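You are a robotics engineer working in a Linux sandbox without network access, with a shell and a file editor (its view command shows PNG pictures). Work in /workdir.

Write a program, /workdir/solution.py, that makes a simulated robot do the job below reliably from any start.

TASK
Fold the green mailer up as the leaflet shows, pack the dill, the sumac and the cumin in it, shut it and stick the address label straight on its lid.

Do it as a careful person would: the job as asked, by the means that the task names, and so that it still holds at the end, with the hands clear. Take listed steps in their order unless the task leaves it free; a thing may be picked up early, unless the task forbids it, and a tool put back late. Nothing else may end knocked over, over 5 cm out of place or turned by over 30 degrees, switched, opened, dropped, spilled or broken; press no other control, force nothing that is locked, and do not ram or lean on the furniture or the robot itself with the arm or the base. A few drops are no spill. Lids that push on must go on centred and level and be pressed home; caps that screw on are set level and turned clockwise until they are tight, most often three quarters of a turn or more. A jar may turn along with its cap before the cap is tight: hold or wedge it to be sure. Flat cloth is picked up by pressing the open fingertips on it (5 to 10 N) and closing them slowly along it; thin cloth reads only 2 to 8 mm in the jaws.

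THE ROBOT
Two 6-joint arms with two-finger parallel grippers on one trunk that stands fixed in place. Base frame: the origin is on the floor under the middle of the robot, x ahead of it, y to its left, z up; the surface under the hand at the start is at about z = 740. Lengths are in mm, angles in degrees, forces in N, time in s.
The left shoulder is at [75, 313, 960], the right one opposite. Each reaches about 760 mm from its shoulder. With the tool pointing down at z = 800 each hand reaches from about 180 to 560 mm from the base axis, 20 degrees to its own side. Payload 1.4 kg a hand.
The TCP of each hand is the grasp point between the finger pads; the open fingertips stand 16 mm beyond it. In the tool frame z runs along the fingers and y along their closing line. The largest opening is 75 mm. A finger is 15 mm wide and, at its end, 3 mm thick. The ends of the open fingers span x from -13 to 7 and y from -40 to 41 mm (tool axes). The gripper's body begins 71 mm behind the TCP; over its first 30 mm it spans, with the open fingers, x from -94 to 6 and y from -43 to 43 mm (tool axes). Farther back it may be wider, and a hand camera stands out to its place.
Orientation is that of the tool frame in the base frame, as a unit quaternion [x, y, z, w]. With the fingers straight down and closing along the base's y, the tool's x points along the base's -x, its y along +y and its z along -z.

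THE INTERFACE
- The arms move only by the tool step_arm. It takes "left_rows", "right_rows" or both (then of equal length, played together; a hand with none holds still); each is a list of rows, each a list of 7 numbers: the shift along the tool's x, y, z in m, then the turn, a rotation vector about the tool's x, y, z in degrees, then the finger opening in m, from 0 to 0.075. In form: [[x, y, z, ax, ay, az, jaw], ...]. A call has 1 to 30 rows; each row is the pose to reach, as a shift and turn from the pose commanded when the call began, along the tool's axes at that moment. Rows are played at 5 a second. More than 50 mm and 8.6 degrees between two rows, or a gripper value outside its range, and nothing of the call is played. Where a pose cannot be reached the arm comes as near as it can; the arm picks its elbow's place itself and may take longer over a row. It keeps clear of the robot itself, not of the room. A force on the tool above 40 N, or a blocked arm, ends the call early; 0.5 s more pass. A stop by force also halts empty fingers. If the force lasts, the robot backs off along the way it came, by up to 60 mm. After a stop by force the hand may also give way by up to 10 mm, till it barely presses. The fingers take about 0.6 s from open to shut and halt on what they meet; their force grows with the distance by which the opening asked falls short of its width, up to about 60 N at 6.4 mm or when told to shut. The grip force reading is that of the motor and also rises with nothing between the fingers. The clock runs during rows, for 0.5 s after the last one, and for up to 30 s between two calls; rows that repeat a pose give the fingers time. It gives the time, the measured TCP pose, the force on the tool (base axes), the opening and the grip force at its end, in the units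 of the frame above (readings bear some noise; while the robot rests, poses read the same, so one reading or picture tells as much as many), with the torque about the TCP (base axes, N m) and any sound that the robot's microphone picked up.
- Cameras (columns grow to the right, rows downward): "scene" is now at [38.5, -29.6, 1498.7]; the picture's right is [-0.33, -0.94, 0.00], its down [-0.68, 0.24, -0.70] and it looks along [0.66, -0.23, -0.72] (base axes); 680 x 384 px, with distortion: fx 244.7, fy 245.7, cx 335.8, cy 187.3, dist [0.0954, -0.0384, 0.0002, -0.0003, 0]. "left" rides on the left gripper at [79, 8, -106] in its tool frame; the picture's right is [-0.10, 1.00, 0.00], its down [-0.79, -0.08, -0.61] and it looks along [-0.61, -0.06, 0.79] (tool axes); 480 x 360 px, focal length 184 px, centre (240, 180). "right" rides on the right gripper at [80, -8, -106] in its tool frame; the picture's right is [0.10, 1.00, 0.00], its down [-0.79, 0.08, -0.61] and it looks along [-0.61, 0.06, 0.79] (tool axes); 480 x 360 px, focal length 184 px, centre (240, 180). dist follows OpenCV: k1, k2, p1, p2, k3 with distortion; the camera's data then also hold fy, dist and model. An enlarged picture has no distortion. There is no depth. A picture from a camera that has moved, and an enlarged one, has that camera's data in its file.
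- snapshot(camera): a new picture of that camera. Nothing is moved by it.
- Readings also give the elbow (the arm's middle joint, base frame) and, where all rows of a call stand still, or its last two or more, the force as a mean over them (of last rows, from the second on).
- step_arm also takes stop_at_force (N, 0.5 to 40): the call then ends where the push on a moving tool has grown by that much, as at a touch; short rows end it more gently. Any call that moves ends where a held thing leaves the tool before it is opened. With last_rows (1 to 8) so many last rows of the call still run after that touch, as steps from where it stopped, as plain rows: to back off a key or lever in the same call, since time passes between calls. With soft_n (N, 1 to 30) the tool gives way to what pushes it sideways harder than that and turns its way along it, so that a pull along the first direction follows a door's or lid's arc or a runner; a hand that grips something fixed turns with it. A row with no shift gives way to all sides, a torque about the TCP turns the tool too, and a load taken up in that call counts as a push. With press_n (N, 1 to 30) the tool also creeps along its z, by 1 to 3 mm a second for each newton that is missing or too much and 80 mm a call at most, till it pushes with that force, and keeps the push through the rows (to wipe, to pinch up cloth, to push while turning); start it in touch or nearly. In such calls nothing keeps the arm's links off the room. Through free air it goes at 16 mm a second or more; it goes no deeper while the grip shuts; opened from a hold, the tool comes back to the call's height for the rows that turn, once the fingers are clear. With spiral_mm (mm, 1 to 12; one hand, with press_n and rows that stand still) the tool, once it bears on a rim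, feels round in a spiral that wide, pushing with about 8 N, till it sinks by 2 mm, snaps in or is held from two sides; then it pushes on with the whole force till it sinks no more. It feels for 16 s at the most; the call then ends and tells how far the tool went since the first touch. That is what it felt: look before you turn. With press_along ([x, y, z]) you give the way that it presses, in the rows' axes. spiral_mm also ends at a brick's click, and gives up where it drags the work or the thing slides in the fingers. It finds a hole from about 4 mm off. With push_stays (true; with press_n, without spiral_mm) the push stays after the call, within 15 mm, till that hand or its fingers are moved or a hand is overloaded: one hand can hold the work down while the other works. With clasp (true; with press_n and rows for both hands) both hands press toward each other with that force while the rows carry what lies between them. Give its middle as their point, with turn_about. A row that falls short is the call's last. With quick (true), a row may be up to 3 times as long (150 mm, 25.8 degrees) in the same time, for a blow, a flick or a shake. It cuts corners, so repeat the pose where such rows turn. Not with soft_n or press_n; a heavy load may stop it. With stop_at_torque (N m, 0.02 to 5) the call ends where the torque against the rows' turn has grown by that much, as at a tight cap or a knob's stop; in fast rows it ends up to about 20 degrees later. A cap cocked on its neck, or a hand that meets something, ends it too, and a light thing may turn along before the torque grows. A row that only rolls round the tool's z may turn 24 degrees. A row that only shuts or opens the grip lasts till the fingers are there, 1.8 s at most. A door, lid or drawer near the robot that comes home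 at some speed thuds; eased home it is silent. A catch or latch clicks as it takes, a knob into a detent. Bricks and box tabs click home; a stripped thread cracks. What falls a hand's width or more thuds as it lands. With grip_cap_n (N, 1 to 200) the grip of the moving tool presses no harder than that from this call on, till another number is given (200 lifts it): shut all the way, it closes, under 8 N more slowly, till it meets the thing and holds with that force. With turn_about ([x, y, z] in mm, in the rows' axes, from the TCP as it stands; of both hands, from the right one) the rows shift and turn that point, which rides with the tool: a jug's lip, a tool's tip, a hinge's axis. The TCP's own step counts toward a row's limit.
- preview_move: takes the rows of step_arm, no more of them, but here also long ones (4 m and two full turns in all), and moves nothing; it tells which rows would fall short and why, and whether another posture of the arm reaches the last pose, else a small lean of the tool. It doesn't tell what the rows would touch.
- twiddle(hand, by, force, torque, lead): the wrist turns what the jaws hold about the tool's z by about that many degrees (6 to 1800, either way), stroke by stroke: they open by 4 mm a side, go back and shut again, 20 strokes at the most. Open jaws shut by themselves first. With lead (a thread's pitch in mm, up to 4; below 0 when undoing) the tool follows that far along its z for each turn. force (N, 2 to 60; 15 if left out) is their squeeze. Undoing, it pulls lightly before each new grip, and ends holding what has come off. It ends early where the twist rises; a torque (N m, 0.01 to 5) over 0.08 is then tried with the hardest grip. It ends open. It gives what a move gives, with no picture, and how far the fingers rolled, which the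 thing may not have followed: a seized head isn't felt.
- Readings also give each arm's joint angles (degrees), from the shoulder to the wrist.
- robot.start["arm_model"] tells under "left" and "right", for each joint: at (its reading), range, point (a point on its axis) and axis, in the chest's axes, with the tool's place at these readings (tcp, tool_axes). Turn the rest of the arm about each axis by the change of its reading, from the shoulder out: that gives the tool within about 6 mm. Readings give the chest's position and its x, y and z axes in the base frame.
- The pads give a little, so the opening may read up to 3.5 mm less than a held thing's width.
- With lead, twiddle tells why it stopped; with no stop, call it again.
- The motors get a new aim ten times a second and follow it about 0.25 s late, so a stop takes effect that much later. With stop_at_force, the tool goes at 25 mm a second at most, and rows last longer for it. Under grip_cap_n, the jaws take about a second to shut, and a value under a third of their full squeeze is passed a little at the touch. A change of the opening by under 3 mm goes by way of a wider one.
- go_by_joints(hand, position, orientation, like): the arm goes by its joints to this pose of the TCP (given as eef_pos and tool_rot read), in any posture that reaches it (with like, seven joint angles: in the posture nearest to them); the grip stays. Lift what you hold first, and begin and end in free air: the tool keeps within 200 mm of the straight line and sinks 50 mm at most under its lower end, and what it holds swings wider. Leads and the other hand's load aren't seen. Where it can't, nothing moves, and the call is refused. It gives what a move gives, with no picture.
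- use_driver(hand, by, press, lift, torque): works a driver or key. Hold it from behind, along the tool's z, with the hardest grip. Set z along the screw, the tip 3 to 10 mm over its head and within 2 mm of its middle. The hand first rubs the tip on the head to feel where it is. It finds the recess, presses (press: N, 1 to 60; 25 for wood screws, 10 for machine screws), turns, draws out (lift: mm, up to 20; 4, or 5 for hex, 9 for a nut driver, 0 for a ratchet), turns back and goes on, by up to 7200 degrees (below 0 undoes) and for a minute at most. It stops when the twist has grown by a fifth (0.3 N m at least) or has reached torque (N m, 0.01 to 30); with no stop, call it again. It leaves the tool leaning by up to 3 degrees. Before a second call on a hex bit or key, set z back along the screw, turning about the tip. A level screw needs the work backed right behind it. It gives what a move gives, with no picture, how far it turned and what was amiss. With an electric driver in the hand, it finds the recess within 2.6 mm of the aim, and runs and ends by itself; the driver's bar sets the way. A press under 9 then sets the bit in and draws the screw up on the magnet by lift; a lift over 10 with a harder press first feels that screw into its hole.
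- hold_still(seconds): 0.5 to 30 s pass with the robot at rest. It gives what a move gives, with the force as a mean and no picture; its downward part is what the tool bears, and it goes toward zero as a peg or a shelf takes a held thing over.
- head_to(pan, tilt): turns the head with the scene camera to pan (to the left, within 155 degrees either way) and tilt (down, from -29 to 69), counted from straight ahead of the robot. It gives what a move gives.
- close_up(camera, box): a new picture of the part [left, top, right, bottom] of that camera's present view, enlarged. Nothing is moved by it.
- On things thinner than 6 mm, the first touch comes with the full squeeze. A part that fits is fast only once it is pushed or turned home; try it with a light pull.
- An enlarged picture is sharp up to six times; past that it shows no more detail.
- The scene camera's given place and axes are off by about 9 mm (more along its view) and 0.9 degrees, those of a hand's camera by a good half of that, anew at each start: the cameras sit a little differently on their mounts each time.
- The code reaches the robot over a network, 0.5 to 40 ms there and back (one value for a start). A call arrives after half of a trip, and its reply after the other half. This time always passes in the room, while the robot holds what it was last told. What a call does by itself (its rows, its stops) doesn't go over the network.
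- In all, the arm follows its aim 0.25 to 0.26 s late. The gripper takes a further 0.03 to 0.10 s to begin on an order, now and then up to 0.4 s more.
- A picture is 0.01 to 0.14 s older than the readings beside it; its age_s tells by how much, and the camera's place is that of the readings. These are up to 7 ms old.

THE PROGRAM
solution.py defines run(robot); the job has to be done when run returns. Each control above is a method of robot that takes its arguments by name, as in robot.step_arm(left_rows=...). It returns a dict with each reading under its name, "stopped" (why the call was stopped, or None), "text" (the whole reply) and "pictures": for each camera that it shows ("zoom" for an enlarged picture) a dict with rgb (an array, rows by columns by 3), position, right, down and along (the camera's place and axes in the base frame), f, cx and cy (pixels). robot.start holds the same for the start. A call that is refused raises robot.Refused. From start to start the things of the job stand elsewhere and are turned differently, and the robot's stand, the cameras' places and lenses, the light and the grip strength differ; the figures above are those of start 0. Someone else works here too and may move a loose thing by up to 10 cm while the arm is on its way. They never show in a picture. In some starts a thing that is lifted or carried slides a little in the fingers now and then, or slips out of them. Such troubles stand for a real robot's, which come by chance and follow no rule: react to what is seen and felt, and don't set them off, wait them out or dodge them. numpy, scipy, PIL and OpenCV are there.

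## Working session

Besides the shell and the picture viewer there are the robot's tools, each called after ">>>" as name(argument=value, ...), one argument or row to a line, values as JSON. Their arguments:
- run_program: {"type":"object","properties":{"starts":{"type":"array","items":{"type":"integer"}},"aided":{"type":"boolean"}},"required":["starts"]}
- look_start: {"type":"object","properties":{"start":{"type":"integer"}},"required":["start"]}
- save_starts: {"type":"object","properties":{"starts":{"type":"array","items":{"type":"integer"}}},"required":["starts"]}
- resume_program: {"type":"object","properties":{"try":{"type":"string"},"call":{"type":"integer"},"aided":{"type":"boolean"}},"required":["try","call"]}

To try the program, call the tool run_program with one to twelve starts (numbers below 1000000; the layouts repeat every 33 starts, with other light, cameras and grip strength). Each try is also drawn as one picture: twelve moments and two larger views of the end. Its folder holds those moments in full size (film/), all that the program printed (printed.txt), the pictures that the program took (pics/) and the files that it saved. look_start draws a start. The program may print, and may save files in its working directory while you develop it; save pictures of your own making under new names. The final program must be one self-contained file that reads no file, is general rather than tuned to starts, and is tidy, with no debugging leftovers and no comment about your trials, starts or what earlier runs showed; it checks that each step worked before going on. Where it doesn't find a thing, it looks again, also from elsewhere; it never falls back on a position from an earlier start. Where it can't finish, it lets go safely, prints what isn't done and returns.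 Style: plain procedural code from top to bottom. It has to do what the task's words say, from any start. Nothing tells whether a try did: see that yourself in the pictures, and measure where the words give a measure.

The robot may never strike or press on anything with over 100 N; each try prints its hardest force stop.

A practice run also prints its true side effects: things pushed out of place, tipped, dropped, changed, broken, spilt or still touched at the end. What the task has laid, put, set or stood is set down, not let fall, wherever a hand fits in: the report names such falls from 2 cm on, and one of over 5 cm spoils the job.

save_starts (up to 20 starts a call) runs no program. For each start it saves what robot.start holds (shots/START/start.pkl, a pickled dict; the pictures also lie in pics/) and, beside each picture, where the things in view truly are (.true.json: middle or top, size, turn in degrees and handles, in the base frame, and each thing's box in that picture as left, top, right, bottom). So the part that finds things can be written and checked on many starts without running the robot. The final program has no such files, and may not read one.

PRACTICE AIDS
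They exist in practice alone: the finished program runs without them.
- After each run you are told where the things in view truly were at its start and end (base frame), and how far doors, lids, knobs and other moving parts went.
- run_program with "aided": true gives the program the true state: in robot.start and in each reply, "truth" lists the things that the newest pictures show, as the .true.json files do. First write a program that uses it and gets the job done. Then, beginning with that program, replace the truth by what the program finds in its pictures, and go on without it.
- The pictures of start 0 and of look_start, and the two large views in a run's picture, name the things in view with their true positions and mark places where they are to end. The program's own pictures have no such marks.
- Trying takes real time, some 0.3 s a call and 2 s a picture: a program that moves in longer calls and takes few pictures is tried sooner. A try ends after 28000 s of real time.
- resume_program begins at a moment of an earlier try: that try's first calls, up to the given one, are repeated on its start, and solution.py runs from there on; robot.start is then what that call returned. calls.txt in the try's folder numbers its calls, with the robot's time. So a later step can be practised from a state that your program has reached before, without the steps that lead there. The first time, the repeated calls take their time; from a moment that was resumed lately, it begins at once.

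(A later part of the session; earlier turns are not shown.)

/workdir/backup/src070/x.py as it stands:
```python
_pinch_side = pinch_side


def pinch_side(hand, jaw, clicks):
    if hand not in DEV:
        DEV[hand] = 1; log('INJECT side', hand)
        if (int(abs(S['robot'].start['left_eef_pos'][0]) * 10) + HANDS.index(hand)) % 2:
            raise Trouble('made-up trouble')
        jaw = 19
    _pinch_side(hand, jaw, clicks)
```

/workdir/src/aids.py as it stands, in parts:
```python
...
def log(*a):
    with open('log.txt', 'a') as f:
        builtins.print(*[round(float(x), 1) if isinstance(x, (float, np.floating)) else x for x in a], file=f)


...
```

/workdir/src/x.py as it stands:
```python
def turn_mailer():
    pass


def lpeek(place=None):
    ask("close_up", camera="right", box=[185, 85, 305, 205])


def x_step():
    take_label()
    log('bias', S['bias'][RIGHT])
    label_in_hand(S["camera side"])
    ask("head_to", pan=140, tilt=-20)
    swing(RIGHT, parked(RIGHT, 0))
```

>>> run_program(
  starts=[246,231,175,162,255,238],
)

```text
start 246: the program ran to its end; ended at 115 s after 89 calls; force stops 0; side effects: sp label is still touched; picture: runs/074_start246/film.png
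truly, at the start (base frame, mm): green mailer middle [482.0, 13.0, 741.0], turned -87.0 degrees; dill middle [698.0, 320.0, 759.0], turned 91.0 degrees; green mailer inside top [486.0, 13.0, 743.0], turned -87.0 degrees; sumac middle [613.0, 318.0, 759.0], turned 91.0 degrees; cumin middle [528.0, 317.0, 759.0], turned 91.0 degrees; address label middle [556.0, -420.0, 815.0], turned -63.0 degrees; green mailer front wall middle [410.0, 9.0, 741.0], turned to 0.0 degrees (shut 90.0, open 0.0); green mailer right front ear middle [417.0, -100.0, 741.0], turned to -0.0 degrees (shut 90.0, open 0.0); green mailer left front ear middle [405.0, 119.0, 741.0], turned to -0.0 degrees (shut 90.0, open 0.0); green mailer right outer wall middle [489.0, -107.0, 741.0], turned to -0.0 degrees (shut 90.0, open 0.0); green mailer right wall top middle [490.0, -137.0, 741.0], turned to -0.0 degrees (shut 90.0, open 0.0); green mailer right inner wall middle [492.0, -166.0, 741.0], turned to 0.0 degrees (shut 90.0, open 0.0); green mailer left outer wall middle [476.0, 133.0, 741.0], turned to -0.0 degrees (shut 90.0, open 0.0); green mailer left wall top middle [475.0, 163.0, 741.0], turned to -0.0 degrees (shut 90.0, open 0.0); green mailer back wall middle [555.0, 17.0, 741.0], turned to -0.0 degrees (shut 90.0, open 0.0); green mailer right back ear middle [559.0, -93.0, 741.0], turned to 0.0 degrees (shut 90.0, open 0.0)
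truly, at the end (base frame, mm): green mailer middle [482.0, 13.0, 741.0], turned -87.0 degrees; green mailer inside top [486.0, 13.0, 743.0], turned -87.0 degrees; address label middle [240.0, -461.0, 941.0], turned 50.0 degrees; label feeder middle [598.0, -398.0, 777.0], turned -63.0 degrees; green mailer left front ear middle [405.0, 119.0, 741.0], turned to -0.0 degrees (shut 90.0, open 0.0)
truly, parts that move: green mailer front wall turns from 90 (shut) to 0 (open) degrees: 0 at the start, 0 to 0 on the way, 0 at the end; green mailer right front ear turns from 90 (shut) to 0 (open) degrees: -0 at the start, -0 to -0 on the way, -0 at the end; green mailer left front ear turns from 90 (shut) to 0 (open) degrees: -0 at the start, -0 to -0 on the way, -0 at the end; green mailer right outer wall turns from 90 (shut) to 0 (open) degrees: -0 at the start, -0 to -0 on the way, -0 at the end; green mailer right wall top turns from 90 (shut) to 0 (open) degrees: -0 at the start, -0 to -0 on the way, -0 at the end; green mailer right inner wall turns from 90 (shut) to 0 (open) degrees: 0 at the start, 0 to 0 on the way, 0 at the end; green mailer left outer wall turns from 90 (shut) to 0 (open) degrees: -0 at the start, -0 to -0 on the way, -0 at the end; green mailer left wall top turns from 90 (shut) to 0 (open) degrees: -0 at the start, -0 to -0 on the way, -0 at the end
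The mailer is folded, packed, shut and labelled.

start 231: the program ran to its end; ended at 116 s after 91 calls; force stops 0; side effects: sp label is still touched; picture: runs/074_start231/film.png
truly, at the start (base frame, mm): green mailer middle [472.0, -2.0, 741.0], turned -79.0 degrees; dill middle [614.0, 224.0, 759.0], turned 27.0 degrees; green mailer inside top [476.0, -1.0, 743.0], turned -79.0 degrees; sumac middle [575.0, 300.0, 759.0], turned 27.0 degrees; cumin middle [537.0, 376.0, 759.0], turned 27.0 degrees; address label middle [453.0, -445.0, 815.0], turned -58.0 degrees; label feeder middle [494.0, -419.0, 777.0], turned -58.0 degrees; green mailer right inner wall middle [505.0, -177.0, 741.0], turned to 0.0 degrees (shut 90.0, open 0.0); green mailer right front ear middle [422.0, -123.0, 741.0], turned to -0.0 degrees (shut 90.0, open 0.0); green mailer right wall top middle [500.0, -149.0, 741.0], turned to -0.0 degrees (shut 90.0, open 0.0)
truly, at the end (base frame, mm): green mailer middle [472.0, -2.0, 741.0], turned -79.0 degrees; green mailer inside top [476.0, -1.0, 743.0], turned -79.0 degrees; address label middle [232.0, -456.0, 942.0], turned 49.0 degrees; label feeder middle [494.0, -419.0, 777.0], turned -58.0 degrees
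truly, parts that move: green mailer right inner wall turns from 90 (shut) to 0 (open) degrees: 0 at the start, 0 to 0 on the way, 0 at the end; green mailer right front ear turns from 90 (shut) to 0 (open) degrees: -0 at the start, -0 to -0 on the way, -0 at the end; green mailer right wall top turns from 90 (shut) to 0 (open) degrees: -0 at the start, -0 to -0 on the way, -0 at the end; green mailer left inner wall turns from 90 (shut) to 0 (open) degrees: -0 at the start, -0 to -0 on the way, -0 at the end; green mailer left wall top turns from 90 (shut) to 0 (open) degrees: -0 at the start, -0 to -0 on the way, -0 at the end; green mailer left outer wall turns from 90 (shut) to 0 (open) degrees: -0 at the start, -0 to -0 on the way, -0 at the end; green mailer left front ear turns from 90 (shut) to 0 (open) degrees: -0 at the start, -0 to -0 on the way, -0 at the end; green mailer left back ear turns from 90 (shut) to 0 (open) degrees: 0 at the start, 0 to 0 on the way, 0 at the end
The mailer is folded, packed, shut and labelled.

start 175: the program ran to its end; ended at 108 s after 86 calls; force stops 0; side effects: sp label is still touched; picture: runs/074_start175/film.png
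truly, at the start (base frame, mm): green mailer middle [415.0, 108.0, 741.0], turned -115.0 degrees; dill middle [508.0, 541.0, 759.0], turned -169.0 degrees; green mailer inside top [419.0, 106.0, 743.0], turned -115.0 degrees; sumac middle [525.0, 457.0, 759.0], turned -169.0 degrees; cumin middle [542.0, 374.0, 759.0], turned -169.0 degrees; address label middle [494.0, -193.0, 815.0], turned -95.0 degrees; green mailer right front ear middle [304.0, 38.0, 741.0], turned to -0.0 degrees (shut 90.0, open 0.0); green mailer right inner wall middle [339.0, -54.0, 741.0], turned to 0.0 degrees (shut 90.0, open 0.0); green mailer right wall top middle [352.0, -28.0, 741.0], turned to -0.0 degrees (shut 90.0, open 0.0); green mailer right outer wall middle [364.0, -1.0, 741.0], turned to -0.0 degrees (shut 90.0, open 0.0); green mailer right back ear middle [433.0, -22.0, 741.0], turned to 0.0 degrees (shut 90.0, open 0.0); green mailer front wall middle [349.0, 138.0, 741.0], turned to 0.0 degrees (shut 90.0, open 0.0); green mailer back wall middle [481.0, 77.0, 741.0], turned to -0.0 degrees (shut 90.0, open 0.0); green mailer right lid wing middle [503.0, -45.0, 741.0], turned to 0.0 degrees (shut 90.0, open 0.0); green mailer lid middle [546.0, 47.0, 741.0], turned to -0.0 degrees (shut 90.0, open 0.0); green mailer left front ear middle [397.0, 237.0, 741.0], turned to -0.0 degrees (shut 90.0, open 0.0)
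truly, at the end (base frame, mm): green mailer middle [415.0, 108.0, 741.0], turned -115.0 degrees; green mailer inside top [419.0, 106.0, 743.0], turned -115.0 degrees; address label middle [228.0, -459.0, 939.0], turned -130.0 degrees; green mailer left outer wall middle [466.0, 216.0, 741.0], turned to -0.0 degrees (shut 90.0, open 0.0); green mailer front wall middle [349.0, 138.0, 741.0], turned to 0.0 degrees (shut 90.0, open 0.0)
truly, parts that move: green mailer right front ear turns from 90 (shut) to 0 (open) degrees: -0 at the start, -0 to -0 on the way, -0 at the end; green mailer right inner wall turns from 90 (shut) to 0 (open) degrees: 0 at the start, 0 to 0 on the way, 0 at the end; green mailer right wall top turns from 90 (shut) to 0 (open) degrees: -0 at the start, -0 to -0 on the way, -0 at the end; green mailer right outer wall turns from 90 (shut) to 0 (open) degrees: -0 at the start, -0 to -0 on the way, -0 at the end; green mailer right back ear turns from 90 (shut) to 0 (open) degrees: 0 at the start, 0 to 0 on the way, 0 at the end; green mailer front wall turns from 90 (shut) to 0 (open) degrees: 0 at the start, 0 to 0 on the way, 0 at the end; green mailer back wall turns from 90 (shut) to 0 (open) degrees: -0 at the start, -0 to -0 on the way, -0 at the end; green mailer right lid wing turns from 90 (shut) to 0 (open) degrees: 0 at the start, 0 to 0 on the way, 0 at the end
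The mailer is folded, packed, shut and labelled.

start 162: the program ran to its end; ended at 118 s after 93 calls; force stops 0; side effects: sp label is still touched; picture: runs/074_start162/film.png
truly, at the start (base frame, mm): green mailer middle [367.0, 7.0, 741.0], turned -97.0 degrees; dill middle [466.0, 280.0, 759.0], turned -10.0 degrees; green mailer inside top [371.0, 6.0, 743.0], turned -97.0 degrees; sumac middle [481.0, 364.0, 759.0], turned -10.0 degrees; cumin middle [496.0, 447.0, 759.0], turned -10.0 degrees; address label middle [342.0, -341.0, 815.0], turned -59.0 degrees; green mailer left inner wall middle [388.0, 184.0, 741.0], turned to -0.0 degrees (shut 90.0, open 0.0); green mailer right front ear middle [282.0, -94.0, 741.0], turned to -0.0 degrees (shut 90.0, open 0.0); white parcel board middle [481.0, 364.0, 744.0], turned -10.0 degrees; green mailer left wall top middle [385.0, 156.0, 741.0], turned to -0.0 degrees (shut 90.0, open 0.0); green mailer front wall middle [294.0, 16.0, 741.0], turned to 0.0 degrees (shut 90.0, open 0.0); green mailer right outer wall middle [352.0, -112.0, 741.0], turned to -0.0 degrees (shut 90.0, open 0.0); green mailer right wall top middle [349.0, -142.0, 741.0], turned to -0.0 degrees (shut 90.0, open 0.0); green mailer left outer wall middle [381.0, 126.0, 741.0], turned to -0.0 degrees (shut 90.0, open 0.0); green mailer right inner wall middle [345.0, -171.0, 741.0], turned to 0.0 degrees (shut 90.0, open 0.0); green mailer left front ear middle [309.0, 124.0, 741.0], turned to -0.0 degrees (shut 90.0, open 0.0)
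truly, at the end (base frame, mm): green mailer middle [367.0, 7.0, 741.0], turned -97.0 degrees; green mailer inside top [371.0, 6.0, 743.0], turned -97.0 degrees; address label middle [244.0, -457.0, 942.0], turned 49.0 degrees; label feeder middle [383.0, -316.0, 777.0], turned -59.0 degrees; green mailer right inner wall middle [345.0, -171.0, 741.0], turned to 0.0 degrees (shut 90.0, open 0.0); green mailer left inner wall middle [388.0, 184.0, 741.0], turned to -0.0 degrees (shut 90.0, open 0.0); green mailer right wall top middle [349.0, -142.0, 741.0], turned to -0.0 degrees (shut 90.0, open 0.0); green mailer left front ear middle [309.0, 124.0, 741.0], turned to -0.0 degrees (shut 90.0, open 0.0); green mailer left outer wall middle [381.0, 126.0, 741.0], turned to -0.0 degrees (shut 90.0, open 0.0); green mailer right outer wall middle [352.0, -112.0, 741.0], turned to -0.0 degrees (shut 90.0, open 0.0); green mailer right front ear middle [282.0, -94.0, 741.0], turned to -0.0 degrees (shut 90.0, open 0.0)
truly, parts that move: green mailer left inner wall turns from 90 (shut) to 0 (open) degrees: -0 at the start, -0 to -0 on the way, -0 at the end; green mailer right front ear turns from 90 (shut) to 0 (open) degrees: -0 at the start, -0 to -0 on the way, -0 at the end; green mailer left wall top turns from 90 (shut) to 0 (open) degrees: -0 at the start, -0 to -0 on the way, -0 at the end; green mailer front wall turns from 90 (shut) to 0 (open) degrees: 0 at the start, 0 to 0 on the way, 0 at the end; green mailer right outer wall turns from 90 (shut) to 0 (open) degrees: -0 at the start, -0 to -0 on the way, -0 at the end; green mailer right wall top turns from 90 (shut) to 0 (open) degrees: -0 at the start, -0 to -0 on the way, -0 at the end; green mailer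 left outer wall turns from 90 (shut) to 0 (open) degrees: -0 at the start, -0 to -0 on the way, -0 at the end; green mailer right inner wall turns from 90 (shut) to 0 (open) degrees: 0 at the start, 0 to 0 on the way, 0 at the end
The mailer is folded, packed, shut and labelled.

start 255: the program ran to its end; ended at 117 s after 93 calls; force stops 0; side effects: sp label is still touched; picture: runs/074_start255/film.png
truly, at the start (base frame, mm): green mailer middle [351.0, -79.0, 741.0], turned -71.0 degrees; dill middle [586.0, 331.0, 759.0], turned 87.0 degrees; green mailer inside top [355.0, -78.0, 743.0], turned -71.0 degrees; sumac middle [501.0, 335.0, 759.0], turned 87.0 degrees; cumin middle [416.0, 338.0, 759.0], turned 87.0 degrees; address label middle [344.0, -428.0, 815.0], turned -62.0 degrees; green mailer front wall middle [282.0, -103.0, 741.0], turned to 0.0 degrees (shut 90.0, open 0.0); green mailer left front ear middle [247.0, 1.0, 741.0], turned to -0.0 degrees (shut 90.0, open 0.0); green mailer left inner wall middle [292.0, 90.0, 741.0], turned to -0.0 degrees (shut 90.0, open 0.0); green mailer left outer wall middle [311.0, 34.0, 741.0], turned to -0.0 degrees (shut 90.0, open 0.0); green mailer left wall top middle [301.0, 62.0, 741.0], turned to -0.0 degrees (shut 90.0, open 0.0); green mailer right front ear middle [320.0, -206.0, 741.0], turned to -0.0 degrees (shut 90.0, open 0.0); green mailer back wall middle [420.0, -55.0, 741.0], turned to -0.0 degrees (shut 90.0, open 0.0); green mailer left back ear middle [382.0, 48.0, 741.0], turned to 0.0 degrees (shut 90.0, open 0.0); green mailer right outer wall middle [391.0, -192.0, 741.0], turned to -0.0 degrees (shut 90.0, open 0.0); green mailer right wall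 top middle [401.0, -220.0, 741.0], turned to -0.0 degrees (shut 90.0, open 0.0)
truly, at the end (base frame, mm): green mailer middle [351.0, -79.0, 741.0], turned -71.0 degrees; green mailer inside top [355.0, -78.0, 743.0], turned -71.0 degrees; address label middle [232.0, -446.0, 944.0], turned 49.0 degrees; label feeder middle [386.0, -405.0, 777.0], turned -62.0 degrees; green mailer right front ear middle [320.0, -206.0, 741.0], turned to -0.0 degrees (shut 90.0, open 0.0); green mailer right inner wall middle [410.0, -248.0, 741.0], turned to 0.0 degrees (shut 90.0, open 0.0); green mailer right wall top middle [401.0, -220.0, 741.0], turned to -0.0 degrees (shut 90.0, open 0.0); green mailer right outer wall middle [391.0, -192.0, 741.0], turned to -0.0 degrees (shut 90.0, open 0.0); green mailer front wall middle [282.0, -103.0, 741.0], turned to 0.0 degrees (shut 90.0, open 0.0); green mailer right back ear middle [455.0, -159.0, 741.0], turned to 0.0 degrees (shut 90.0, open 0.0)
truly, parts that move: green mailer front wall turns from 90 (shut) to 0 (open) degrees: 0 at the start, 0 to 0 on the way, 0 at the end; green mailer left front ear turns from 90 (shut) to 0 (open) degrees: -0 at the start, -0 to -0 on the way, -0 at the end; green mailer left inner wall turns from 90 (shut) to 0 (open) degrees: -0 at the start, -0 to -0 on the way, -0 at the end; green mailer left outer wall turns from 90 (shut) to 0 (open) degrees: -0 at the start, -0 to -0 on the way, -0 at the end; green mailer left wall top turns from 90 (shut) to 0 (open) degrees: -0 at the start, -0 to -0 on the way, -0 at the end; green mailer right front ear turns from 90 (shut) to 0 (open) degrees: -0 at the start, -0 to -0 on the way, -0 at the end; green mailer back wall turns from 90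 (shut) to 0 (open) degrees: -0 at the start, -0 to -0 on the way, -0 at the end; green mailer left back ear turns from 90 (shut) to 0 (open) degrees: 0 at the start, 0 to 0 on the way, 0 at the end
The mailer is folded, packed, shut and labelled.

start 238: the program ran to its end; ended at 114 s after 91 calls; force stops 0; side effects: sp label is still touched; picture: runs/074_start238/film.png
truly, at the start (base frame, mm): green mailer middle [402.0, -9.0, 741.0], turned -94.0 degrees; dill middle [488.0, 413.0, 759.0], turned 138.0 degrees; green mailer inside top [406.0, -10.0, 743.0], turned -94.0 degrees; sumac middle [431.0, 349.0, 759.0], turned 138.0 degrees; cumin middle [375.0, 286.0, 759.0], turned 138.0 degrees; address label middle [459.0, -262.0, 815.0], turned -124.0 degrees; green mailer left inner wall middle [416.0, 169.0, 741.0], turned to -0.0 degrees (shut 90.0, open 0.0); green mailer left front ear middle [339.0, 106.0, 741.0], turned to -0.0 degrees (shut 90.0, open 0.0); green mailer left wall top middle [413.0, 140.0, 741.0], turned to -0.0 degrees (shut 90.0, open 0.0); white parcel board middle [431.0, 349.0, 744.0], turned 138.0 degrees; green mailer left outer wall middle [411.0, 110.0, 741.0], turned to -0.0 degrees (shut 90.0, open 0.0); label feeder middle [499.0, -289.0, 777.0], turned -124.0 degrees; green mailer left back ear middle [481.0, 94.0, 741.0], turned to 0.0 degrees (shut 90.0, open 0.0); green mailer right inner wall middle [388.0, -188.0, 741.0], turned to 0.0 degrees (shut 90.0, open 0.0); green mailer front wall middle [329.0, -4.0, 741.0], turned to 0.0 degrees (shut 90.0, open 0.0); green mailer right wall top middle [390.0, -159.0, 741.0], turned to -0.0 degrees (shut 90.0, open 0.0)
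truly, at the end (base frame, mm): green mailer middle [402.0, -9.0, 741.0], turned -94.0 degrees; green mailer inside top [406.0, -10.0, 743.0], turned -94.0 degrees; address label middle [225.0, -459.0, 945.0], turned -131.0 degrees; white parcel board middle [431.0, 349.0, 744.0], turned 138.0 degrees; label feeder middle [499.0, -289.0, 777.0], turned -124.0 degrees; green mailer right inner wall middle [388.0, -188.0, 741.0], turned to 0.0 degrees (shut 90.0, open 0.0); green mailer left inner wall middle [416.0, 169.0, 741.0], turned to -0.0 degrees (shut 90.0, open 0.0); green mailer right wall top middle [390.0, -159.0, 741.0], turned to -0.0 degrees (shut 90.0, open 0.0); green mailer right front ear middle [322.0, -113.0, 741.0], turned to -0.0 degrees (shut 90.0, open 0.0); green mailer left front ear middle [339.0, 106.0, 741.0], turned to -0.0 degrees (shut 90.0, open 0.0); green mailer right outer wall middle [392.0, -129.0, 741.0], turned to -0.0 degrees (shut 90.0, open 0.0)
truly, parts that move: green mailer left inner wall turns from 90 (shut) to 0 (open) degrees: -0 at the start, -0 to -0 on the way, -0 at the end; green mailer left front ear turns from 90 (shut) to 0 (open) degrees: -0 at the start, -0 to -0 on the way, -0 at the end; green mailer left wall top turns from 90 (shut) to 0 (open) degrees: -0 at the start, -0 to -0 on the way, -0 at the end; green mailer left outer wall turns from 90 (shut) to 0 (open) degrees: -0 at the start, -0 to -0 on the way, -0 at the end; green mailer left back ear turns from 90 (shut) to 0 (open) degrees: 0 at the start, 0 to 0 on the way, 0 at the end; green mailer right inner wall turns from 90 (shut) to 0 (open) degrees: 0 at the start, 0 to 0 on the way, 0 at the end; green mailer front wall turns from 90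 (shut) to 0 (open) degrees: 0 at the start, 0 to 0 on the way, 0 at the end; green mailer right wall top turns from 90 (shut) to 0 (open) degrees: -0 at the start, -0 to -0 on the way, -0 at the end
The mailer is folded, packed, shut and labelled.
```

```bash
cd /workdir && cat > dev/lab.sh <<'E'
# lab.sh RUN : label pinch summary
for d in /workdir/runs/$1_start*; do echo "${d##*start} $(grep -E '^label \[' $d/log.txt | tail -1 | sed 's/.*\]//') $(sed -n '/^seen/,$p' $d/log.txt | sed 's/  */ /g; s/R\[[^]]*\]//; s/^#[0-9]* t[0-9]*//; s/ F\[.*//' | grep -E '^seen|deep|raised|in hand' | tail -5 | tr '\n' '|')"; done
E
sh dev/lab.sh 074
```

```text
162  180 45 seen [ 324.7 -341.2 -58.7 77.2]|seen [ 326.6 -339.3 -58.5 75.5] 1.0| deep  e[0 1 0]| raised  e[0 1 0]|in hand [ 0.7 4.5 -0.7 0.2] 0.8|
175  0 60 seen [ 488.9 -188.2 -94.7 81. ]|seen [ 495.2 -188.8 -95. 77.6] 0.9| deep  e[-1 1 1]| raised  e[0 0 0]|in hand [-4.1 -1.9 0.4 -3.5] 0.9|
231  180 60 seen [ 444.5 -451.7 -58.4 82.2]|seen [ 451.4 -448.8 -58.2 79.4] 1.0| deep  e[1 0 0]| raised  e[0 0 0]|in hand [-1. 0.7 -0.3 -2.8] 0.8|
238  0 60 seen [ 451.7 -256.6 -122.7 76.6]|seen [ 455.9 -259. -122.9 75.3] 1.0| deep  e[0 1 0]| raised  e[1 1 1]|in hand [ 0.9 -0.5 -0.2 -3.5] 0.8|
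246  180 60 seen [ 539. -420.3 -63.2 81. ]|seen [ 545.8 -418.3 -63.3 78.4] 1.0| deep  e[1 1 1]| raised  e[-1 0 0]|in hand [-0.4 -2.6 0.1 -3.1] 0.8|
255  180 50 seen [ 338.2 -440.9 -61.4 76.8]|seen [ 340.5 -439.2 -61.9 76.4] 1.0| deep  e[1 1 1]| raised  e[1 0 0]|in hand [ 0.6 -0.8 -1. -2.4] 0.9|
```

```bash
cd /workdir && rm src/x.py && mkdir -p backup/src075 && cp src/*.py backup/src075/ && python3 dev/final.py /tmp/final.py; python3 dev/build.py all; df -h /workdir | tail -1
```

```text
unused top: []
2240 lines; longest 161 ; over 140: 4
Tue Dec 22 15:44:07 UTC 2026
/dev/vda        252G  4.4G   77G   6% /
```

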